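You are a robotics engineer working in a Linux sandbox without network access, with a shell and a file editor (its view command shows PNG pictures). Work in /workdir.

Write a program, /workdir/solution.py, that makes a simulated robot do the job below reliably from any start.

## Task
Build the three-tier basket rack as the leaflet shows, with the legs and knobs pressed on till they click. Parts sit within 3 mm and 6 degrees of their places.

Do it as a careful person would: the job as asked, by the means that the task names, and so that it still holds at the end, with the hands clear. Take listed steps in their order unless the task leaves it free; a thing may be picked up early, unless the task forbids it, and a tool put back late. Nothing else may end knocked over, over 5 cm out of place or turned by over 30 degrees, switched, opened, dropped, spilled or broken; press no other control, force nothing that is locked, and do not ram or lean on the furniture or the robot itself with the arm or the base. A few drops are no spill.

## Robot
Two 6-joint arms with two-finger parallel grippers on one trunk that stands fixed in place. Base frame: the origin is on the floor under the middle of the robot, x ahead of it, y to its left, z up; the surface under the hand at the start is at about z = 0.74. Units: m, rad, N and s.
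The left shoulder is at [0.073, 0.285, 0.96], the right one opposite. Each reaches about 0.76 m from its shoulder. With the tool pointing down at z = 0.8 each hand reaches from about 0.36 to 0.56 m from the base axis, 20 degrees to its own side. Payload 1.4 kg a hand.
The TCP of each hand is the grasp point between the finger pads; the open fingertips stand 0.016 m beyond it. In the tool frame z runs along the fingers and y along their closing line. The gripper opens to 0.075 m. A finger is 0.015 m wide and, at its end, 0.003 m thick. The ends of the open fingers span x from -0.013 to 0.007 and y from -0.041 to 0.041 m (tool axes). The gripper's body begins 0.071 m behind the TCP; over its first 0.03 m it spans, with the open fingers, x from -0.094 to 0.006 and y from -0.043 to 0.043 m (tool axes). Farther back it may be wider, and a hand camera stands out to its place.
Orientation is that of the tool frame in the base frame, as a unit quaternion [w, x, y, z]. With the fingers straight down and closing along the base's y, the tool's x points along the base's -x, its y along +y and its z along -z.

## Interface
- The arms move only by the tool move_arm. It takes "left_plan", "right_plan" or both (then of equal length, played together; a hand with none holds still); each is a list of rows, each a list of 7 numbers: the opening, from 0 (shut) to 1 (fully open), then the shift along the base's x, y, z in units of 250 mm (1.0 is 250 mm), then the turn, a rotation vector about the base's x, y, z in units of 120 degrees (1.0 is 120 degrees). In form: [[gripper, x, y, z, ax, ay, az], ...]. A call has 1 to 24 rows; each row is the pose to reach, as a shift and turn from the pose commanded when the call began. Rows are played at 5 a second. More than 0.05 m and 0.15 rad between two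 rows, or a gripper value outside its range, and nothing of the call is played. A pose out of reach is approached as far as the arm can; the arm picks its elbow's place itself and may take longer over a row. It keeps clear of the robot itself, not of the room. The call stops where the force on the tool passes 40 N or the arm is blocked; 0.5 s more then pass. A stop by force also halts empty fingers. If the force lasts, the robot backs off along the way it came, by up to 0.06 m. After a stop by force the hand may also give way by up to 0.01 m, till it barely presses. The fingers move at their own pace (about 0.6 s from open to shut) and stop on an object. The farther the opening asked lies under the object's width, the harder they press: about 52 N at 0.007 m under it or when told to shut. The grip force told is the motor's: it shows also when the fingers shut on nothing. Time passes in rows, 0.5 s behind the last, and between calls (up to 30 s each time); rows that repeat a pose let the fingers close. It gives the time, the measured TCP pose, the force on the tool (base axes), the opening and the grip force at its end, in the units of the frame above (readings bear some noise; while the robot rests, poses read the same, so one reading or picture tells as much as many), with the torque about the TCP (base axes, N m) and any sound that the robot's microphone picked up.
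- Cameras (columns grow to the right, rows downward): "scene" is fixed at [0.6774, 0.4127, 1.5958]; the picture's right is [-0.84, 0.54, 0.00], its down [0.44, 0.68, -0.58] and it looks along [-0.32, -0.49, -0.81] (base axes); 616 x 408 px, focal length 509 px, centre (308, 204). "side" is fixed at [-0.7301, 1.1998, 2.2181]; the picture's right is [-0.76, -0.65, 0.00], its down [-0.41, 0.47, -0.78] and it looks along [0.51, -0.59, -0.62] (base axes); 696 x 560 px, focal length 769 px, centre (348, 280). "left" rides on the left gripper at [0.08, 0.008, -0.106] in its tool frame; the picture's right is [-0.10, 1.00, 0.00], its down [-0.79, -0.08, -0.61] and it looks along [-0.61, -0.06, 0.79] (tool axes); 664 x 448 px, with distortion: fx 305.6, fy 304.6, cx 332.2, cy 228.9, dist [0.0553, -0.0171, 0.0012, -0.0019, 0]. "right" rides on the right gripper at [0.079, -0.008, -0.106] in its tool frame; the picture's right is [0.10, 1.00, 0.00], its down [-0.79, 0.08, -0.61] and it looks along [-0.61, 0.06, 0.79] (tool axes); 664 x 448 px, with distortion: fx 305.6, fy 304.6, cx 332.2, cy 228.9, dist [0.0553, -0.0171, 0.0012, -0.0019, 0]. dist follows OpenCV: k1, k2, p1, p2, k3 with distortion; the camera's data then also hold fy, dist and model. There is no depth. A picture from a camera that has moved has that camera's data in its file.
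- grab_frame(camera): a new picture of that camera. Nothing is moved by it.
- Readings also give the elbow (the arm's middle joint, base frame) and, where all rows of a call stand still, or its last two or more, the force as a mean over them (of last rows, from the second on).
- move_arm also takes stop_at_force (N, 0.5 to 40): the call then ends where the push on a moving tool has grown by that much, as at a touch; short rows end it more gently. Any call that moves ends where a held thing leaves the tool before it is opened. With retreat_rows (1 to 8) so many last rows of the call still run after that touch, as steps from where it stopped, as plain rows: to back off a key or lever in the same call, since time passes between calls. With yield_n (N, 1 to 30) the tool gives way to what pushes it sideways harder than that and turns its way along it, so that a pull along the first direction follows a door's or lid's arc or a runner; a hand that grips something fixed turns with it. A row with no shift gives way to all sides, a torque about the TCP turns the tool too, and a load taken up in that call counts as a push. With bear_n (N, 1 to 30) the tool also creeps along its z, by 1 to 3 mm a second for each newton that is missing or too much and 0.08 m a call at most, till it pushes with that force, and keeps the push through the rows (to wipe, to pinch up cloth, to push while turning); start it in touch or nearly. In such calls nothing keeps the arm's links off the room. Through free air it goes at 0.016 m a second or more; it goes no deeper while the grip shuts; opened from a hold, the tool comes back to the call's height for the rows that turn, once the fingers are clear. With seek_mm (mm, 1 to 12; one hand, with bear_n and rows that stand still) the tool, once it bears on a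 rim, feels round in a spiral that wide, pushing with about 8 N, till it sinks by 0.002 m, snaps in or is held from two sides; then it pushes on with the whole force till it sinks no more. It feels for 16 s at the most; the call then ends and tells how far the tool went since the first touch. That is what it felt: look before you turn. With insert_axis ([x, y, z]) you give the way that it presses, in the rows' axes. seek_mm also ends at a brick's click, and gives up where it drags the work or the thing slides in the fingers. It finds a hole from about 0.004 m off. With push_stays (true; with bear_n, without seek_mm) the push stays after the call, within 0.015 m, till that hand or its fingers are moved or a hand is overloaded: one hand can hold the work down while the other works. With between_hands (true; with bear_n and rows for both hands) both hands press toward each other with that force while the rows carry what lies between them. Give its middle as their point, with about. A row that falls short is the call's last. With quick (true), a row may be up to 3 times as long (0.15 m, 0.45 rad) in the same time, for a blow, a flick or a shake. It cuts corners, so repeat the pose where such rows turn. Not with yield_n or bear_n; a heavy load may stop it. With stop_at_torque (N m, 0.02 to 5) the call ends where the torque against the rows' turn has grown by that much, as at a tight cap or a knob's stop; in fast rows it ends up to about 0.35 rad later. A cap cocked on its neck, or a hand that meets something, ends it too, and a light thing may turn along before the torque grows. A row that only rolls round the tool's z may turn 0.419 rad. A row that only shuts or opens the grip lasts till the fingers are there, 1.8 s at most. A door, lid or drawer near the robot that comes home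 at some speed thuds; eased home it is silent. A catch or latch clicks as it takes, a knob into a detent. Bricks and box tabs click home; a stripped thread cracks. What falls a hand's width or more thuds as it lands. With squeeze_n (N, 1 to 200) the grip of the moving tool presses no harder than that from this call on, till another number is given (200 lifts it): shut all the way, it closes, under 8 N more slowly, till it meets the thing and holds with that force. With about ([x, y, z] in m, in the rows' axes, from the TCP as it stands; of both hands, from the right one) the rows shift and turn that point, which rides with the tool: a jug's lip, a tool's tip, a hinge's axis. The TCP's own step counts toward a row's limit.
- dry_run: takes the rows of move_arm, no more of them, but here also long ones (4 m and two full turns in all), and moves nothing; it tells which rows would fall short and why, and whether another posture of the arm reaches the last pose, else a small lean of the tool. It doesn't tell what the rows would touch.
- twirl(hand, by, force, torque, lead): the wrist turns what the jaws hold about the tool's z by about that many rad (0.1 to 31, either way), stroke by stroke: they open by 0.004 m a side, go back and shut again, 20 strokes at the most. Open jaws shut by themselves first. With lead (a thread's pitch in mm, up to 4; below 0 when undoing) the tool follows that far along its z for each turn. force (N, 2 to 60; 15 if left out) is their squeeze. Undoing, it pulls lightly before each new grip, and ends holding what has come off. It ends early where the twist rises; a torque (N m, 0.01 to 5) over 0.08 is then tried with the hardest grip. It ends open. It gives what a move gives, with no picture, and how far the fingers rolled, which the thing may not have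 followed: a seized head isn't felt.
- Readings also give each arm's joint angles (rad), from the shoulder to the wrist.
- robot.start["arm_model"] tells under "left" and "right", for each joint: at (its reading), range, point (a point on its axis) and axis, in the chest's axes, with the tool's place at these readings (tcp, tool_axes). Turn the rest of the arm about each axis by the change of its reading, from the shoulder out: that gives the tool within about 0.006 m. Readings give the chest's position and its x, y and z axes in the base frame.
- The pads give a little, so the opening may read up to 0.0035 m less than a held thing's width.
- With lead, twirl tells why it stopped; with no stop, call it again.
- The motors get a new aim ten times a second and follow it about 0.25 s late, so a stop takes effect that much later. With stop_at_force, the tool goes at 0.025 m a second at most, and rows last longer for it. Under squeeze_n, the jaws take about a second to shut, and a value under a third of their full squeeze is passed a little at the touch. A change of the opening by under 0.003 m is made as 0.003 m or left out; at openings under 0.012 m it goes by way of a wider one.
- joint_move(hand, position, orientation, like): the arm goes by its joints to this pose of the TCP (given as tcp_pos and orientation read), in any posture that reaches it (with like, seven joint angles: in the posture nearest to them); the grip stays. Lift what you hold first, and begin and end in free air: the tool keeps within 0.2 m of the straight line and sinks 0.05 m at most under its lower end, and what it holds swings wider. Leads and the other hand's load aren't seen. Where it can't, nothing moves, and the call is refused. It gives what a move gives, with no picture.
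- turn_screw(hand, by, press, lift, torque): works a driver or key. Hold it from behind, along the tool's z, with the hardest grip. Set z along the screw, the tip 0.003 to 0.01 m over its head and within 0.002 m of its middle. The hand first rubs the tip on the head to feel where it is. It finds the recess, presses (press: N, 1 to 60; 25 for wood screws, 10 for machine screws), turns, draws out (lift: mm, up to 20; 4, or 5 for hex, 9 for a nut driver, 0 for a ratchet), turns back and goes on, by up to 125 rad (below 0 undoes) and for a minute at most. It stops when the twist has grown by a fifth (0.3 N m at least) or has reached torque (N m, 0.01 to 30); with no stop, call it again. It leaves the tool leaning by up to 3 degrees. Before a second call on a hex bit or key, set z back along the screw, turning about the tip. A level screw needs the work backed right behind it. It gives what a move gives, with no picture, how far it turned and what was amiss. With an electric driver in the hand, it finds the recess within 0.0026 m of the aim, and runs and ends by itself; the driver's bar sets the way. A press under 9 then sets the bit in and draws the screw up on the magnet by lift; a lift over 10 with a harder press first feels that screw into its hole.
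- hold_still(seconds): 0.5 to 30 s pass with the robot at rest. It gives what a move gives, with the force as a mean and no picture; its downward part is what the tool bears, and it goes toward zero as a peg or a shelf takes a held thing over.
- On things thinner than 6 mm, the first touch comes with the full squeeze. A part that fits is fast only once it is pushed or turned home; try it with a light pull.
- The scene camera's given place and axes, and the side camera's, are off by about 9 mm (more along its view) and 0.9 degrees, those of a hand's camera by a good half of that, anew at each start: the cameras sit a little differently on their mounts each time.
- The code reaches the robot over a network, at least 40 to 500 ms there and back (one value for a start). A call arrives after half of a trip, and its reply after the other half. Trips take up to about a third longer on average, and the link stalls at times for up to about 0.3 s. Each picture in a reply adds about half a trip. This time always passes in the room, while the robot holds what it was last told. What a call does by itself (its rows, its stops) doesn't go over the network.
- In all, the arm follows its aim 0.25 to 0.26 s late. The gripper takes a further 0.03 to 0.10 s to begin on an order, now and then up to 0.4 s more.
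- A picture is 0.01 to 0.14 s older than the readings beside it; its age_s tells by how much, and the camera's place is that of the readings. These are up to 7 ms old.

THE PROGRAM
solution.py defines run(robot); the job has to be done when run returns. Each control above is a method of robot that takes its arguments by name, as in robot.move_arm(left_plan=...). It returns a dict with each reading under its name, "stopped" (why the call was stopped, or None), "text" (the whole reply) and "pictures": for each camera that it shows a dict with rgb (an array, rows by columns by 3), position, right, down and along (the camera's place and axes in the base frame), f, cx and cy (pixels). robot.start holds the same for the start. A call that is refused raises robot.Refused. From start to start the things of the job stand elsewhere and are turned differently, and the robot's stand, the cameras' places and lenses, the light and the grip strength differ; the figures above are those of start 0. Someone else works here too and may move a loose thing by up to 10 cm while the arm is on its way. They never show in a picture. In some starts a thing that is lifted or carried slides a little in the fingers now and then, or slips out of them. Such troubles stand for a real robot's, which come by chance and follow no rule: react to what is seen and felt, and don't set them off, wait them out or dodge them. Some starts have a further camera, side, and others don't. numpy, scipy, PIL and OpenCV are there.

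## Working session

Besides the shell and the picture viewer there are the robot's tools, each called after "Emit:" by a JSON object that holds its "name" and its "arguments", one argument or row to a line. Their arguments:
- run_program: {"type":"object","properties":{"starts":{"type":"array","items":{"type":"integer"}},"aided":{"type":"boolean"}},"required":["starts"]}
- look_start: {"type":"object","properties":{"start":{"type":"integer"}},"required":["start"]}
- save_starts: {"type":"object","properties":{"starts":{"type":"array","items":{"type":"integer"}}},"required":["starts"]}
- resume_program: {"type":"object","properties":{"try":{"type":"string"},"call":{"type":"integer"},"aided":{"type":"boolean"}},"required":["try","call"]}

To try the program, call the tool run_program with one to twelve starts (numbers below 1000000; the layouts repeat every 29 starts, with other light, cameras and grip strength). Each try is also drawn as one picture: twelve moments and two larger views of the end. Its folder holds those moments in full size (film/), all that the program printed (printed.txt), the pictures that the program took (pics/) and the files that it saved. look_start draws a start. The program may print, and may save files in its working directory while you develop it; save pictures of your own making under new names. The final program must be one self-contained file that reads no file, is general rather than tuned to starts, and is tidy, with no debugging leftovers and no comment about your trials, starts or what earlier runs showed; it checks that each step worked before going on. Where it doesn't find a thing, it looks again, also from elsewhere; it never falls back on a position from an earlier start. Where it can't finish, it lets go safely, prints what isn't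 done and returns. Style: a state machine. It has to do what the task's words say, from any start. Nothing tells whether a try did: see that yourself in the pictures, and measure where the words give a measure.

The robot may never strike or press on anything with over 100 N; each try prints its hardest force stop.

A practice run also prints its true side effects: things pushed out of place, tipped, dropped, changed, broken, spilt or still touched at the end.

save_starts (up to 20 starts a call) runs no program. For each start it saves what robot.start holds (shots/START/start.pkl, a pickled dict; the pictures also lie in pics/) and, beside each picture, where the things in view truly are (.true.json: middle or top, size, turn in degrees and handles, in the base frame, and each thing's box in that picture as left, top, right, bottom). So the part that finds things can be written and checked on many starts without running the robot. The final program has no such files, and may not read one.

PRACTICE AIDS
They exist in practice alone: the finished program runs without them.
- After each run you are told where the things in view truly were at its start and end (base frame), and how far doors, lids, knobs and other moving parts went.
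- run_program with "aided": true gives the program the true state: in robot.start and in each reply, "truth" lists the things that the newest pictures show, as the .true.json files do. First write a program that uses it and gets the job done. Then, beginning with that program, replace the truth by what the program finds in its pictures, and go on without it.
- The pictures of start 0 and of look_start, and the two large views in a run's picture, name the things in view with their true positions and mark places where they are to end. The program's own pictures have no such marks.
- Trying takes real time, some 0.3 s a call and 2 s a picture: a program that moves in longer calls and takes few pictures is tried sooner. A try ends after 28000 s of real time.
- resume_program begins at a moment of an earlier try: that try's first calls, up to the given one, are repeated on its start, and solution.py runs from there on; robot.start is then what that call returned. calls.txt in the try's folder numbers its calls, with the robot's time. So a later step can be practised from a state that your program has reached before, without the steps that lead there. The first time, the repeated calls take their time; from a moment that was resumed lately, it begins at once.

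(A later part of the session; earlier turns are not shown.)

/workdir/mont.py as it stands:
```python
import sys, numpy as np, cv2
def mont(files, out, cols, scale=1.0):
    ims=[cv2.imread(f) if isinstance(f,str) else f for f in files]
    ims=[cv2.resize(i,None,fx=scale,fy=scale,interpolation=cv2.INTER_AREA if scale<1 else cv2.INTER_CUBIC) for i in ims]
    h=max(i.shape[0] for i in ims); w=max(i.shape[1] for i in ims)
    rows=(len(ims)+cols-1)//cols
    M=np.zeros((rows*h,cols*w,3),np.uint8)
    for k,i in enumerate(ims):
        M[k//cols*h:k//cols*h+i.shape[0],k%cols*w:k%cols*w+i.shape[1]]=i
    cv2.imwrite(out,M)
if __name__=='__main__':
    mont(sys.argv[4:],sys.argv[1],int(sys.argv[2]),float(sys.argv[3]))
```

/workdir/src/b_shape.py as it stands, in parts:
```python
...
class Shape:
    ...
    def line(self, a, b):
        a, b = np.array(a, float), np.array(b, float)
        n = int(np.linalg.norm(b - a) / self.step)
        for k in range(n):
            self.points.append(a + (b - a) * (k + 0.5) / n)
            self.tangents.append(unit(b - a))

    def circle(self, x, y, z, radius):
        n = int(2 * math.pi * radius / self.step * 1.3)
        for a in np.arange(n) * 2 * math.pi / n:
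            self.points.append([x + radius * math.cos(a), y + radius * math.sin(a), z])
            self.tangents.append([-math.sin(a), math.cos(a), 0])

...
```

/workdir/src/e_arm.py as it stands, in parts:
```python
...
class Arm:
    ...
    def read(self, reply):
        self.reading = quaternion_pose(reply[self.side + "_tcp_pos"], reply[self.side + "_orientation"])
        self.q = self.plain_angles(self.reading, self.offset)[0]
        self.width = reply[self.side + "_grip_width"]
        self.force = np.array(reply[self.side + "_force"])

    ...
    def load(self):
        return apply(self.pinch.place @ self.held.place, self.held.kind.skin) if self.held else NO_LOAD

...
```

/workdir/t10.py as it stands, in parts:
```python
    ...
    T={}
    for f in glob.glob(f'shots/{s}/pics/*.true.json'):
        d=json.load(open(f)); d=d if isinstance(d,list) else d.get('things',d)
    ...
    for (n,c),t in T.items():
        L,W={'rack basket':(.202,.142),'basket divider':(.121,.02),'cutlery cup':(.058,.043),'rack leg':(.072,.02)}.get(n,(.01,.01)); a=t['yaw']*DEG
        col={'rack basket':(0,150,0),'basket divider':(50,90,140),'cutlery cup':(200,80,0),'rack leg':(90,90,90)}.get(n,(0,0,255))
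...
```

```bash
cd /workdir && cat src/i_plan.py src/j_rig.py src/k_scout.py; cat dv.py t24.py
```

```text
# ---------------------------------------------------------------- planning

STANDOFF = 0.045
CAMERA = np.array([0.08, 0, -0.106])
RANDOM = np.random.default_rng(1)


class Stance:
    """An arm with a grasp on a part: the part's pose, the arm's angles, and how much this is disliked."""

    def __init__(self, arm, grasp, place, q, cost):
        self.arm, self.grasp, self.place, self.q, self.cost = arm, grasp, place, q, cost
        self.tool = place @ grasp.tool


class Plan:
    """How a part gets to a goal: taken up, perhaps given to the other hand and received there, and put in place."""

    def __init__(self, take, put, give=None, receive=None):
        self.take, self.put, self.give, self.receive = take, put, give, receive
        self.cost = take.cost + put.cost + (1.5 + give.cost + receive.cost if give else 0)
        self.part = self.goal = None


def backed(tools, distance):
    return tools @ pose(-distance * EZ)


def raised(tools, height):
    return pose(height * EZ) @ tools


def strain(q, slack):
    """How much a posture is disliked."""
    return 0.04 / np.maximum(slack, 0.02) + 0.15 * q[..., 4] ** 2 + 0.04 * q[..., 5] ** 2


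class Planner:
    def __init__(self, world):
        self.world = world
        self.pairs = {}

    def stances(self, arm, kind, place, rise, skip, grasps=None, mating=False):
        """For each grasp that the arm can take on a part at this pose, and raise it with, the best stance."""
        grasps = grasps or kind.grasps
        places = place @ kind.spins
        tools = places[None] @ np.array([grasp.tool for grasp in grasps])[:, None]
        which, spin = np.nonzero(tools[..., 2, 2] < -0.45)
        tools = tools[which, spin]
        q, slack = arm.solve(tools)
        ok = slack > 0.1
        which, spin, tools, q, slack = (a[ok] for a in (which, spin, tools, q, slack))
        up, up_slack = arm.solve(raised(tools, rise))
        back, back_slack = arm.solve(backed(tools, STANDOFF))
        slack = np.minimum(slack, np.minimum(up_slack, back_slack) + 0.06)
        cost = strain(q, slack) + 1.5 * (1 + tools[:, 2, 2]) + np.array([grasp.cost for grasp in grasps])[which]
        if mating:
            sight = unit(tools[:, :3, 3] + tools[:, :3, :3] @ CAMERA - tools[:, :3, 3] + 0.04 * EZ)
            cost += np.maximum(sight[:, 2] - 0.8, 0) * 8
        order = [k for k in np.argsort(cost) if slack[k] > 0.1]
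        counts, chosen = {}, []
        for k in order:
            counts[which[k]] = counts.get(which[k], 0) + 1
            if kind.fold <= 2 or counts[which[k]] in (1, 2, 4, 7, 11):
                chosen.append(k)
        best = {}
        if chosen:
            chosen = np.array(chosen)
            openings = np.array([grasps[j].opening for j in which[chosen]])
            parked = arm.other.balls(arm.other.parking, OPEN)
            room = np.full(len(chosen), FAR)
            for angles, spare in ((q, 0), ((2 * q + back) / 3, 1 * MM), (back, 6 * MM), (up, 1 * MM)):
                ok = room > 1.5 * MM
                if ok.any():
                    balls = arm.balls(angles[chosen[ok]], openings[ok])
                    room[ok] = np.minimum(room[ok], self.world.room(*balls, skip, parked) - spare)
            for k, clear in zip(chosen, room):
                total = cost[k] + 1.2 * MM / max(clear, MM)
                if clear > 1.5 * MM and total < (best[which[k]].cost if which[k] in best else np.inf):
                    best[which[k]] = Stance(arm, grasps[which[k]], places[spin[k]], q[k], total)
        return sorted(best.values(), key=lambda stance: stance.cost)

    def connect(self, kind, takes, puts, skip, passing=True):
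        """The best plan from any of the takes to any of the puts."""
        direct = [Plan(take, put) for take in takes for put in puts if take.grasp is put.grasp and take.arm is put.arm]
        best = min(direct, key=lambda plan: plan.cost, default=None)
        for arm in self.world.arms if passing else ():
            gives = [take for take in takes if take.arm is arm][:45]
            receives = [put for put in puts if put.arm is not arm][:30]
            if gives and receives:
                best = self.hand_over(kind, gives, receives, skip, best)
        return best

    def meetings(self, kind, first, second):
        """The poses, in the first hand's axes, at which a second hand can take a part from it, and how tight they are."""
        if (first, second) not in self.pairs:
            tools = inv(first.tool) @ kind.spins[::3 if kind.fold > 2 else 1] @ second.tool
            room = np.full(len(tools), FAR)
            for giver_back, opening, taker_back in ((0, first.opening, 0), (0, first.width, 0.015), (0.015, first.opening, 0)):
                ok = room > 3 * MM
                if ok.any():
                    giver = gripper_balls(pose(-giver_back * EZ), opening)
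                    taker = gripper_balls(backed(tools[ok], taker_back), second.opening)
                    gaps = ball_room(taker.reshape(-1, 3), giver, HAND[:, 3]).reshape(ok.sum(), -1) - HAND[:, 3]
                    room[ok] = np.minimum(room[ok], gaps.min(1))
            self.pairs[first, second] = [(tool, 4 * MM / clear) for tool, clear in zip(tools, room) if clear > 3 * MM]
        return self.pairs[first, second]

    def offers(self, arm, skip):
        """Tool poses at which an arm may hold something out to the other one, with their angles and costs."""
        n = 2500
        points = RANDOM.uniform([0.27, -0.2, 0.83], [0.46, 0.2, 1.08], (n, 3))
        azimuth = np.arctan2(points[:, 1] - arm.foot[1], points[:, 0] - arm.foot[0])
        tilt, swing, roll = RANDOM.uniform([-10, -50, -105], [85, 50, 105], (n, 3)).T * DEG
        tools = poses(points, turns(azimuth, 2) @ turns(math.pi - tilt, 1) @ turns(swing, 0) @ turns(roll, 2))
        q, slack = arm.solve(tools)
        slack = np.minimum(slack, arm.solve(backed(tools, STANDOFF))[1] + 0.06)
        cost = strain(q, slack) + 4 * (points[:, 2] - 0.83) + 8 * np.maximum(0.33 - points[:, 0], 0)
        for body in self.world.standing():
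            if body.kind is BASKET and body not in skip:
                local = np.abs(apply(inv(body.world()), points))
                cost += 0.7 * ((local[:, 0] < 0.125) & (local[:, 1] < 0.095))
        best = [k for k in np.argsort(cost) if slack[k] > 0.15][:1200]
        ok = self.world.room(*arm.balls(q[best], 0.04), skip) > 0.025
        return tools[best][ok], q[best][ok], cost[best][ok]

    def hand_over(self, kind, takes, puts, skip, best):
        """A plan by way of the other hand, if there is one that beats the best so far."""
        giver, taker = takes[0].arm, puts[0].arm
        pairs = sorted(((take, put) for take in takes for put in puts), key=lambda pair: pair[0].cost + pair[1].cost)
        offers, budget = None, 500
        for take, put in pairs:
            base = take.cost + put.cost + 1.5
            if budget < 0 or (best and base + 1.2 > best.cost):
                break
            for relative, tightness in self.meetings(kind, take.grasp, put.grasp):
                tools, qs, costs = offers = offers or self.offers(giver, skip)
                budget -= 4 if best else 1
                likely = np.flatnonzero(tools[:, 2, :3] @ relative[:3, 2] < 0.1)
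                q, slack = taker.solve(tools[likely] @ relative)
                back, back_slack = taker.solve(backed(tools[likely] @ relative, STANDOFF))
                slack = np.minimum(slack, back_slack + 0.06)
                extra = strain(q, slack) + tightness
                total = np.where(slack > 0.15, base + costs[likely] + extra, np.inf)
                for k in np.argsort(total)[:3]:
                    if total[k] >= (best.cost if best else np.inf):
                        break
                    place = tools[likely[k]] @ inv(take.grasp.tool)
                    holding = giver.balls(qs[likely[k]], take.grasp.width, apply(inv(take.grasp.tool), kind.skin))
                    coming = taker.balls(np.array([q[k], back[k]]), put.grasp.opening)
                    bare = giver.balls(qs[likely[k]], take.grasp.width)
                    if (self.world.room(*holding, skip) > 0.025 and self.world.room(*coming, skip).min() > 0.02
                            and self.world.room(*coming, skip, bare).min() > 3 * MM):
                        received = tools[likely[k]] @ relative @ inv(put.grasp.tool)
                        best = Plan(take, put, Stance(giver, take.grasp, place, qs[likely[k]], costs[likely[k]]),
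                                    Stance(taker, put.grasp, received, q[k], extra[k]))
                        break
        return best

    def lifted(self, arm, q, height):
        """Angles that hold the tool higher, and nearer to the arm's foot if they must."""
        tool = arm.tool(q)
        inward = unit((arm.foot - tool[:3, 3]) * [1, 1, 0])
        for pull in (0, 0.25, 0.5, 1):
            angles, slack = arm.solve(pose(height * (EZ + pull * inward)) @ tool)
            if slack > 0.04:
                return angles
        return q - [0, 2 * height, 0, 0, 0, 0]

    def route(self, arm, goal, opening, skip=(), margin=0.02):
        """Angles that lead the arm and its load to the goal with room to spare, or None."""
        start, load = arm.q, arm.load()
        other = arm.other.balls(arm.other.q, arm.other.opening, arm.other.load())
        ends = self.world.room(*arm.balls(np.array([start, goal]), opening, load), skip, other) - 1.5 * MM

        def clear(corners):
            path = spaced(corners, 0.03)
            centres, radii = arm.balls(path, opening, load)
            gone, left = (np.linalg.norm(centres[:, :8] - centres[k, :8], axis=2).max(1) for k in (0, -1))
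            needed = np.minimum(margin, np.minimum(ends[0] + 0.15 * gone, ends[1] + 0.15 * left))
            return (self.world.room(centres, radii, skip, other) >= needed).all()

        def exits(q):
            return ([[]] + [[self.lifted(arm, q, height)] for height in (0.04, 0.08, 0.14, 0.22)]
                    + [[self.lifted(arm, q, 0.03), self.lifted(arm, q, height)] for height in (0.1, 0.2)]
                    + [[angles] for angles, slack in zip(*arm.solve(np.array([backed(arm.tool(q), d) for d in (0.05, 0.1)])))
                       if slack > 0.04])

        outs = [[start] + way for way in exits(start) if not way or clear([start] + way)]
        ins = [way[::-1] + [goal] for way in exits(goal) if not way or clear(way[::-1] + [goal])]
        options = sorted((a + b for a in outs for b in ins), key=length_of)
        for corners in options[:30]:
            if clear(corners):
                return corners
        low, high = np.minimum(start, goal) - [0.5, 0.7, 0.3, 0.6, 0.4, 0.4], np.maximum(start, goal) + 0.4
        vias = RANDOM.uniform(np.maximum(low, arm.limits[:, 0] + 0.1), np.minimum(high, arm.limits[:, 1] - 0.1), (400, 6))
        vias = vias[(np.abs(vias[:, 4]) < 1.2) & (vias[:, 2] > 0.4)]
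        vias = vias[self.world.room(*arm.balls(vias, opening, load), skip, other) > 0.03]
        for via in sorted(vias, key=lambda via: length_of([start, via, goal]))[:40]:
            first = next((way for way in outs[::2] if clear(way + [via])), None)
            second = first and next((way for way in ins[::2] if clear([via] + way)), None)
            if second:
                return first + [via] + second
        return self.route(arm, goal, opening, skip, 0.008) if margin > 0.01 else None


LEVERS = np.array([1.0, 1.0, 0.8, 0.55, 0.45, 0.35])


def length_of(corners):
    return np.linalg.norm(np.diff(corners, axis=0) * LEVERS, axis=1).sum()


def spaced(corners, step):
    """Angles along a path of corners, at most a step apart."""
    path = [np.asarray(corners[0])]
    for a, b in zip(corners, corners[1:]):
        n = int(length_of([a, b]) / step) + 1
        path += [a + (b - a) * (k + 1) / n for k in range(n)]


# ---------------------------------------------------------------- talking to the robot

SAG = np.array([0, 4, -3, 5.5, 0, 0]) * 1e-3
SHAKE = np.array([9, 25, -22, 24, 16, 14]) * 1e-3


class Trouble(Exception):
    """A step didn't go as planned."""


class Dropped(Trouble):
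    """The hand has lost what it held."""


class Rig:
    """The two arms and the cameras. The joints are springs with friction, so the motors are told to aim beyond where
    a joint should go, and are shaken to rest where it must be exact."""

    def __init__(self, robot):
        self.robot = robot
        self.arms = [Arm(side, robot.start) for side in ("left", "right")]
        self.cameras = {}
        self.tables = {}
        self.clicks = 0
        for arm, other in zip(self.arms, self.arms[::-1]):
            arm.other = other
            picture = robot.start["pictures"][arm.side]
            view = View(picture, inv(arm.reading) @ camera_pose(picture), arm.node)
            Fit([view], {view: [4.5 * MM] * 3 + [0.006] * 3}, arm.fingers(), reach=30)
            arm.mount = view.place

    def play(self, arm, aims, opening=None):
        """Have the motors aim at these angles, one after the other."""
        arm.opening = arm.opening if opening is None else opening
        rows = [arm.aim]
        for aim in aims:
            step = gap(arm.commanded(aim), arm.commanded(rows[-1]))
            n = int(max(np.linalg.norm(step[:3]) / 0.044, np.linalg.norm(step[3:]) / 0.135)) + 1
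            rows += list(np.linspace(rows[-1], aim, n + 1)[1:])
        rows = rows[1:]
        while rows:
            start = arm.commanded(arm.aim)
            steps = [gap(tool, start) for tool in arm.commanded(np.array(rows[:24]))]
            count = next((k for k, step in enumerate(steps) if np.linalg.norm(step[3:]) > 2.0), len(steps))
            plan = [[arm.opening / OPEN] + list(step[:3] / 0.25) + list(step[3:] / (120 * DEG)) for step in steps[:count]]
            reply = self.robot.move_arm(**{arm.side + "_plan": [[float(x) for x in row] for row in plan]})
            arm.aim, rows = rows[count - 1], rows[count:]
            self.hear(reply)
            if reply["stopped"]:
                arm.aim = arm.q - SAG
                raise Trouble(f"the {arm.side} arm was stopped: {reply['stopped']}")

    def hear(self, reply):
        for arm in self.arms:
            arm.read(reply)
            arm.update()
        self.clicks += reply["text"].lower().count("click")

    @staticmethod
    def leading(corners, step=0.07):
        """Aims that draw the joints along a path against their friction."""
        aims, lead = [], np.zeros(6)
        for a, b in zip(corners, corners[1:]):
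            way = np.clip((b - a) / 0.004, -1, 1)
            lead = way + (1 - np.abs(way)) * lead
            aims += [q - SAG + lead * FRICTION for q in spaced([a, b], step)[1:]]
        return aims

    def move(self, arm, corners, opening=None, shake=0.0, step=0.07):
        """Go along a path of angles; with shake, end by shaking the joints to rest at its last."""
        aims = self.leading([arm.q] + list(corners), step)
        aims += [corners[-1] - SAG + SHAKE * size * (-1) ** k for k, size in enumerate(np.arange(shake, 0.01, -0.125))]
        self.play(arm, aims + [corners[-1] - SAG] * (shake > 0), opening)
        if shake > 0.7:
            arm.aim = arm.q - SAG

    def grip(self, arm, opening):
        self.play(arm, [arm.aim] * 2, opening)

    def picture(self, camera):
        return self.robot.grab_frame(camera=camera)["pictures"][camera]

    def toned(self, view, camera):
        colour = view.table_colour()
        if colour is not None:
            self.tables[camera] = colour.astype(np.float32)
        view.table = self.tables.get(camera, view.table)
        return view

    def look(self, arm):
        """A picture from a hand's camera, with the robot left out."""
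        view = View(self.picture(arm.side), arm.mount, arm.node)
        view.cover(arm.gripper() + arm.other.gripper(), 2)
        centres, radii = arm.other.balls(arm.other.q, arm.other.width)
        view.cover_balls(centres[radii > 0.014], radii[radii > 0.014])
        return self.toned(view, arm.side)

    def overlook(self, camera):
        """A picture from a fixed camera, with the arms left out."""
        picture = self.picture(camera)
        view = View(picture, self.cameras.setdefault(camera, camera_pose(picture)))
        for arm in self.arms:
            centres, radii = arm.balls(arm.q, arm.width)
            view.cover_balls(centres, radii + 0.015)
        return self.toned(view, camera)


# ---------------------------------------------------------------- looking for the parts

SURE = 0.2


class Scout:
    """Keeps the world's list of parts true to the pictures."""

    def __init__(self, rig, world, planner, travel):
        self.rig, self.world, self.planner, self.travel = rig, world, planner, travel
        self.spots = world.cells[3:-6:2, 4:-4:2, 0].reshape(-1, 3)
        self.unseen = np.ones(len(self.spots))

    def of(self, kind, colour):
        """The parts of a kind, the surest first."""
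        return sorted((part for part in self.world.bodies() if part.kind is kind and part.colour == colour),
                      key=lambda part: -part.trust())

    def missing(self):
        return [(kind, colour) for kind, colour, count in KIT
                if sum(part.trust() >= SURE for part in self.of(kind, colour)) < count]

    def observe(self, view, known_only=False):
        """Follow, drop and add loose parts by what a picture shows."""
        doubts = []
        for part in [part for part in self.world.parts if part.parent is None and not part.built]:
            seen = self.follow(view, part)
            if seen.shown > 0.5 and seen.score < 0.8:
                doubts.append((part, seen))
        lacking = [] if known_only else self.missing()
        for kind, colour, count in KIT:
            doubted = [(part, seen) for part, seen in doubts if part.kind is kind and part.colour == colour]
            if not doubted and ((kind, colour) not in lacking or kind is DIVIDER and (HOLDER, "wood") in lacking):
                continue
            known = [body for part in self.world.parts if all(part is not d for d, _ in doubted)
                     for body in [part] + part.contents]
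            for new in find(view, kind, colour, known, self.floors()):
                old = next((d for d in doubted if np.linalg.norm(d[0].middle() - new.middle()) < 0.03), None)
                if old:
                    doubted.remove(old)
                    if new.score > old[1].score + 0.03:
                        old[0].place = new.place
                    old[0].credit(new.score)
                elif self.plausible(new):
                    new.credit(new.score)
                    self.world.parts.append(new)
            for part, seen in doubted:
                if seen.score < 0.45:
                    self.world.remove(part)
            for extra in self.of(kind, colour)[count + (count > 1):]:
                self.world.remove(extra)
        self.world.carve(view)

    def follow(self, view, part):
        """Fit a known part to a picture, and keep the fit if it is good and from about as near as the last."""
        others = self.world.bodies()
        before = part.place
        if Evidence(view, part, others).shown < 0.12:
            return Evidence(view, part, others)
        seen = settle_on(view, part, [body for body in others if body not in part.contents], 7, loose(0.004, 0.08))
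        distance = np.linalg.norm(part.middle() - view.world()[:3, 3]) / max(seen.shown, 0.1) ** 0.5
        moved = np.linalg.norm(part.place[:3, 3] - before[:3, 3]) > 0.01 * (1 + distance)
        if seen.score > 0.6 and (distance < 1.3 * part.distance or moved and seen.score > 0.8):
            part.place, part.distance = part.kind.level(part.place, before), distance
        else:
            part.place = before
        if seen.shown > 0.5 and seen.score >= 0.8:
            part.credit(seen.score)
        return seen

    def floors(self):
        return (TABLE,)

    def plausible(self, part):
        """Whether a new part lies on the bench and clear of the others."""
        skin = apply(part.place, part.kind.skin)
        return skin[:, 0].min() > BENCH_LOW[0] - 0.01 and all(
            body.shape.distance(apply(inv(body.world()), skin)).min() > -2.5 * MM for body in self.world.standing())

    def viewpoint(self, arm, points, weights, count=300, heights=(0.88, 1.02)):
        """Angles from which a hand's camera sees much of these points, nearby and from above."""
        centre = points[RANDOM.choice(len(points), count, p=weights / weights.sum())]
        azimuth = np.arctan2(centre[:, 1] - arm.foot[1], centre[:, 0] - arm.foot[0])
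        tilt, swing, roll = RANDOM.uniform([-15, -35, -90], [45, 35, 90], (count, 3)).T * DEG
        axes = turns(azimuth, 2) @ turns(math.pi - tilt, 1) @ turns(swing, 0) @ turns(roll, 2)
        sight = axes @ unit(np.array([-0.3, 0, 1]))
        drop = RANDOM.uniform(*heights, count) + 0.1 - centre[:, 2]
        eyes = centre + sight * (drop / np.minimum(sight[:, 2], -0.3))[:, None] + RANDOM.normal(0, 0.02, (count, 3))
        tools = poses(eyes - axes @ CAMERA, axes)
        q, slack = arm.solve(tools)
        ok = (slack > 0.1) & (sight[:, 2] < -0.6)
        if ok.any():
            ok[ok] = self.world.room(*arm.balls(q[ok], OPEN), other=arm.other.balls(arm.other.parking, OPEN)) > 0.03
        gains = []
        for camera in tools[ok] @ arm.mount:
            seen = apply(inv(camera), points)
            x, y = (seen[:, :2] / np.maximum(seen[:, 2:], 1e-3)).T
            shown = (np.abs(x) < 0.95) & (y > -0.66) & (y < 0.12)
            gains.append((weights * shown / np.maximum(np.linalg.norm(seen, axis=1), 0.3) ** 2).sum())
        return [q[ok][k] for k in np.argsort(gains)[::-1][:4]]

    def visit(self, arm, viewpoints):
        """A picture from the first of these viewpoints that the arm can get to, fixed in the base frame."""
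        for q in viewpoints:
            if self.travel(arm, q, OPEN, shake=0.75, needed=False):
                view = self.rig.look(arm)
                view.attach(None)
                return view
        return None

    def note(self, view):
        """Mark the spots of the bench that a picture showed well."""
        pixels, ok = view.shown(apply(inv(view.world()), self.spots))
        eye = view.world()[:3, 3]
        ok &= np.linalg.norm(self.spots - eye, axis=1) < 0.5
        for body in self.world.standing():
            into = inv(body.world())
            ok[ok] = np.isinf(body.shape.hit(apply(into, eye), (self.spots[ok] - eye) @ into[:3, :3].T))
        self.unseen[ok] *= 0.1

    def survey(self):
        """Look at the baskets from both hands to learn the arms' faults, and find the parts in these pictures."""
        fixed = [self.rig.overlook(camera) for camera in self.rig.robot.start["pictures"] if camera not in ("left", "right")]
        wide = loose(0.02, 0.2, 0.012, 0.05)
        for view in fixed:
            self.world.carve(view)
        rough = [part for kind, colour, _ in KIT[:3] for part in find(fixed[0], kind, colour, [], rests=kind.rests[:1], free=wide)[:1]]
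        corners = np.array([apply(part.place, corner) for part in rough for corner in POSTS]).reshape(-1, 3)
        shots, sightings = [], []
        for arm in self.rig.arms:
            count, weights = 0, np.where(np.linalg.norm(corners - arm.foot, axis=1) < 0.78, 25.0, 0.1)
            for _ in range(8):
                near = np.linalg.norm(self.spots - arm.foot, axis=1) < 0.7
                view = self.visit(arm, self.viewpoint(arm, np.vstack([self.spots, corners]),
                                                      np.append(self.unseen * near + 1e-3, weights), 120))
                if view:
                    shots.append((arm, arm.q, view))
                    self.note(view)
                    weights[view.shown(apply(inv(view.place), corners))[1]] *= 0.7
                    found = self.sightings(arm, view, wide)
                    sightings += found
                    count += bool(found)
                if count == 4:
                    break
        if not sightings:
            raise Trouble("no basket can be seen")
        for colour, place in calibrate(self.rig.arms, sightings).items():
            self.world.parts.append(Part(BASKET, colour, place))
            self.world.parts[-1].credit(1.0)
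        self.world.unknown[:] = True
        for camera, view in zip(list(self.rig.cameras), fixed):
            Fit([view], {view: [0.012] * 3 + [0.02] * 3}, self.world.parts, reach=20)
            self.rig.cameras[camera] = view.place
        for arm, q, view in shots:
            view.place = arm.tool(q) @ arm.mount
            self.observe(view)
        for view in fixed:
            self.world.carve(view)
        for arm in self.rig.arms:
            arm.update()

    @staticmethod
    def sightings(arm, view, free):
        found = []
        for kind, colour, _ in KIT[:3]:
            for part in find(view, kind, colour, [], rests=kind.rests[:1], free=free, least=0.76)[:1]:
                fit = Fit([view], {part: 2 * free}, [part], reach=3)
                turn = np.kron(np.eye(2), arm.node.place[:3, :3].T)
                found.append((arm, arm.q, colour, inv(arm.node.place) @ part.place, turn @ fit.spread(part) @ turn.T))
        return found

    def search(self):
        """Take one more picture of where the bench has been seen least."""
        unknown = ~self.world.bare(self.spots) * 2 + 1
        wants = [self.unseen * unknown * (np.linalg.norm(self.spots - arm.foot, axis=1) < 0.76) for arm in self.rig.arms]
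        arm, weights = max(zip(self.rig.arms, wants), key=lambda pair: pair[1].sum() * RANDOM.uniform(0.5, 1))
        view = self.visit(arm, self.viewpoint(arm, self.spots, weights + 1e-9))
        if view:
            self.observe(view)
            self.note(view)
        self.unseen *= 0.9
        self.unseen += 0.002
import pickle,glob,time,os,sys
for f in sorted(glob.glob('/workdir/src/[a-w]_*.py')): exec(compile(open(f).read(),f,'exec'))
np.set_printoptions(precision=2,suppress=True,linewidth=170)
sys.path.insert(0,'/workdir')
from mont import mont
S6=np.array([1e3]*3+[57.3]*3)
def draw(v,bodies,s=2,others=(),crop=None):
    im=cv2.resize(v.rgb[...,::-1].astype(np.uint8),None,fx=s,fy=s,interpolation=cv2.INTER_CUBIC); U=[]
    for b in bodies:
        P,u,n,o=v.outline(b,list(bodies)+list(others)); U.append(u)
        for p,k in zip(u,o): cv2.circle(im,(int(((p[0]+.5)*s-.5)*16),int(((p[1]+.5)*s-.5)*16)),11,(255,0,255) if k else (255,255,0),-1,cv2.LINE_AA,4)
    if crop:
        U=np.vstack(U); c=((U.min(0)+U.max(0))/2*s).astype(int) if len(U) else [crop,crop]
        x=int(np.clip(c[0]-crop//2,0,im.shape[1]-crop));y=int(np.clip(c[1]-crop//2,0,im.shape[0]-crop)); im=im[y:y+crop,x:x+crop]
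    return im
def fingers(tool,w): return [Body(FINGERS[s],'black',pose((0,s*w/2,0)),tool) for s in(-1,1)]
exec(open('dv.py').read())
st=pickle.load(open('shots/0/start.pkl','rb')); A=[Arm(h,st) for h in('left','right')]; A[0].other,A[1].other=A[1],A[0]
print(A[0].parking,A[0].solve(A[0].tool(A[0].parking))[1])
W=World(A); W.unknown[:]=False; P=Planner(W)
PITCH=.1012
def rack(site,n):
    out=[]
    for t in range(3):
        b=site@pose((0,0,t*PITCH)); out.append((BASKET,b,.02)); out.append((DIVIDER,b@flat_pose(0,0,.0059,np.pi/2),.04))
        for i in(-1,1):
            for j in(-1,1): out.append((LEG if t<2 else KNOB,b@pose((i*.09,j*.06,.0415)),.02))
    for y in(1,-1): out.append((CUP,b@flat_pose(y*.113,0,0,y*np.pi/2),.025))
    return out
for yaw in(90,0,45):
  for x in(.36,.40,.44,.48):
    for y in(0,-.06):
        R=rack(flat_pose(x,y,TABLE,yaw*DEG),0); W.parts=[]; row=''; t=time.time()
        for k,(kind,pl,rise) in enumerate(R):
            c=[P.stances(a,kind,pl,rise,(),mating=True) for a in A]
            row+=' '+kind.name[0]+'/'.join('%.1f'%s[0].cost if s else ' - ' for s in c)
            W.parts.append(Part(kind,'red',pl))
        print(yaw,x,y,row.replace('0.','.'),round(time.time()-t,1))
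```

View /workdir/start0/pics/000_scene.png

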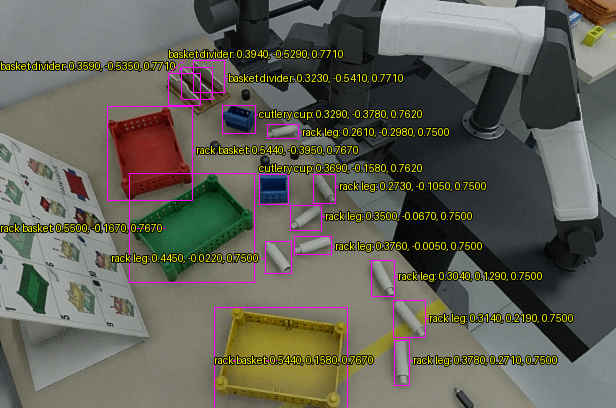

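```bash
cd /workdir && ls runs/008_start0 runs/008_start0/pics | head -40; head -c 900 runs/008_start0/calls.txt; df -h /workdir /tmp | cat; cat mont.py; cat e6.py; tail -c 1500 runs/008_start0/printed.txt
```

```text
runs/008_start0:
c0.png
c1.png
c10.png
c11.png
c2.png
c3.png
c4.png
c5.png
c6.png
c7.png
c8.png
c9.png
calls.txt
film
film.png
l0.png
l80.png
log.pkl
log.txt
pics
printed.txt
r0.png
r80.png
s0.png
s80.png
solution.py

runs/008_start0/pics:
000_left.json
000_left.png
000_right.json
000_right.png
000_scene.json
000_scene.png
000_side.json
000_side.png
025_scene.json
025_scene.png
026_left.json
1 1.4 s move_arm
2 3.6 s move_arm
3 6.9 s move_arm
4 10.2 s move_arm
5 13.5 s move_arm
6 16.8 s move_arm
7 20.1 s move_arm
8 23.4 s move_arm
9 26.7 s move_arm
10 30.1 s move_arm
11 32.0 s move_arm
12 35.0 s move_arm
13 36.4 s move_arm
14 37.4 s move_arm
15 38.6 s move_arm
16 39.7 s move_arm
17 40.9 s move_arm
18 42.1 s move_arm
19 42.4 s grab_frame
20 43.1 s grab_frame
21 43.9 s grab_frame
22 46.1 s move_arm
23 47.2 s move_arm
24 50.7 s move_arm
25 52.0 s move_arm
26 53.1 s move_arm
27 54.3 s move_arm
28 55.4 s move_arm
29 56.5 s move_arm
30 57.7 s move_arm
31 58.1 s grab_frame
32 58.8 s grab_frame
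33 59.5 s grab_frame
34 61.7 s move_arm
35 64.8 s move_arm
36 67.1 s move_arm
37 68.4 s move_arm
38 69.7 s move_arm
39 71.1 s move_arm
40 71.4 s grab_frame
41 73.1 s move_arm
42 74.5 s move_arm
43 75.8 s move_arm
44 76.2 s grab_frame
45 77.9 s move_arm
46 80.6 s move_arm
47 81.9 s move_arm
48 Filesystem      Size  Used Avail Use% Mounted on
/dev/vda        252G  2.1G   80G   3% /
/dev/vda        252G  2.1G   80G   3% /
import sys, numpy as np, cv2
def mont(files, out, cols, scale=1.0):
    ims=[cv2.imread(f) if isinstance(f,str) else f for f in files]
    ims=[cv2.resize(i,None,fx=scale,fy=scale,interpolation=cv2.INTER_AREA if scale<1 else cv2.INTER_CUBIC) for i in ims]
    h=max(i.shape[0] for i in ims); w=max(i.shape[1] for i in ims)
    rows=(len(ims)+cols-1)//cols
    M=np.zeros((rows*h,cols*w,3),np.uint8)
    for k,i in enumerate(ims):
        M[k//cols*h:k//cols*h+i.shape[0],k%cols*w:k%cols*w+i.shape[1]]=i
    cv2.imwrite(out,M)
if __name__=='__main__':
    mont(sys.argv[4:],sys.argv[1],int(sys.argv[2]),float(sys.argv[3]))
def run(robot):
    with contextlib.redirect_stdout(open('log.txt','w')): b=C(robot); 
    try:
        with contextlib.redirect_stdout(open('log.txt','w')): run2(robot,b)
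    finally: pickle.dump(dict(log=b.log,mv=b.mv,start=robot.start),open('log.pkl','wb'))
def qpath(b,h,q1,**kw):
    q0=b.qc[h]; k=b.k[h]; n=2
    while True:
        P=[k.fk(q0+(q1-q0)*i/n) for i in range(n+1)]
        if all(np.linalg.norm(a[0]-c[0])<0.045 and np.linalg.norm(lg(a[1]@c[1].T))<0.14 for a,c in zip(P,P[1:])): break
        n+=1
    b.path(h,P[1:],**kw)
def run2(robot,b):
    h='left'; rng=np.random.default_rng(0)
    b.to('right',[0.3,-0.35,1.0],tool(0,10))
    R=tool(-30,20); p=np.array([0.42,0.05,0.92]); b.to(h,p,R); k=b.k[h]; q0=b.qc[h].copy()
    for i in range(8):
        q=q0+rng.normal(size=6)*0.01
        b.path(h,[k.fk(q+a*np.array([.5,1.3,1,-1,1,1])) for a in (0,.03,-.027,.024,-.021,.018,-.015,.012,-.009,.006,-.003,0)],tag='dither')
    for roll in (0,80):
        b.to('left',[0.42,0.08,0.98],tool(-55,40),g=0.3); b.to('right',[0.42,-0.12,0.98],tool(55,40,roll),g=0.3)
        for y in (-0.04,-0.01,0.01,0.03,0.04,0.05):
            b.to('right',[0.42,y,0.98],tool(55,40,roll),tag='close'); print([l for l in b.last['text'].split('\n') if ':' not in l[:22]])
        b.pic('scene','s%d'%roll); b.pic('left','l%d'%roll); b.pic('right','r%d'%roll)
        b.to('right',[0.42,-0.12,0.98],tool(55,40,roll))
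    b.to('left',[0.3,0.3,1.0],tool(0,10))
    h='right'; b.to(h,[0.42,-0.3,0.95],tool(0,10),g=1)
    for n,(p,a) in enumerate([((0.44,-0.36,0.83),(0,20,0)),((0.41,-0.43,0.83),(-20,15,-10)),((0.40,-0.33,0.83),(0,0,-50)),((0.33,-0.44,0.83),(-20,0,50)),((0.46,-0.55,0.84),(-10,10,0)),((0.45,-0.52,0.85),(0,0,-45)),
       ((0.47,-0.25,0.83),(10,10,0)),((0.58,-0.37,0.82),(-10,25,0)),((0.58,-0.17,0.80),(7,25,0)),((0.55,-0.40,0.81),(-10,15,70)),((0.45,-0.15,0.82),(20,15,0)),((0.39,-0.07,0.82),(50,0,-30))]):
        b.to(h,b.cmd[h][0]*[1,1,0]+[0,0,0.87],b.cmd[h][1]); b.to(h,[*p[:2],0.87],tool(*a)); b.to(h,p,tool(*a)); b.pic(h,'c%d'%n)
```

```bash
cd /workdir && cat > plan29.py <<'E'
exec(open('dv.py').read())
import json
ims=[]
for s in range(29):
    im=np.full((330,400,3),255,np.uint8)
    P=lambda x,y:(int(200-y*300),int(310-(x-.0)*300+40))
    cv2.line(im,P(.2,-.7),P(.2,.7),(0,0,0),1)
    for y in(.3,-.3): cv2.circle(im,P(.06,y),int(.6*300),(220,220,220),1)
    seen={}
    for f in sorted(glob.glob(f'shots/{s}/pics/*.true.json')):
        d=json.load(open(f)); d=d['things'] if isinstance(d,dict) and 'things' in d else d
        for t in d:
            seen[json.dumps([t.get('name'),t.get('middle') or t.get('centre')])]=t
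    if s==0: print(list(seen.values())[0])
    for t in seen.values():
        c=t.get('middle') or t.get('centre'); sz=t['size']; yaw=t.get('yaw',t.get('turn',0))
        col={'rack basket':(0,150,0),'rack leg':(90,90,90),'cutlery cup':(255,0,0),'basket divider':(0,128,255)}.get(t['name'],(0,0,255))
        L=(sz[2],sz[0]) if t['name']=='rack leg' and sz[2]>sz[0] else sz[:2]
        R=rot(EZ*yaw*DEG)[:2,:2]
        cv2.polylines(im,[np.array([P(*(np.array(c[:2])+R@[i*L[0]/2,j*L[1]/2])) for i,j in((1,1),(1,-1),(-1,-1),(-1,1))])],True,col,1)
    cv2.rectangle(im,P(.43-.071,-.02-.101),P(.43+.071,-.02+.101),(255,0,255),1)
    cv2.putText(im,str(s),(5,110),0,.6,(0,0,0),1); ims.append(im[85:310,10:390])
mont(ims,'tmp/plan29.png',5,1)
E
python3 plan29.py
```

```text
{'name': 'rack basket', 'centre': [0.55, -0.167, 0.767], 'size': [0.202, 0.142, 0.054], 'yaw': 7.0, 'tilt': 0, 'foot_top_z': [0.74, 0.794], 'box': [285, 249, 361, 301]}
```

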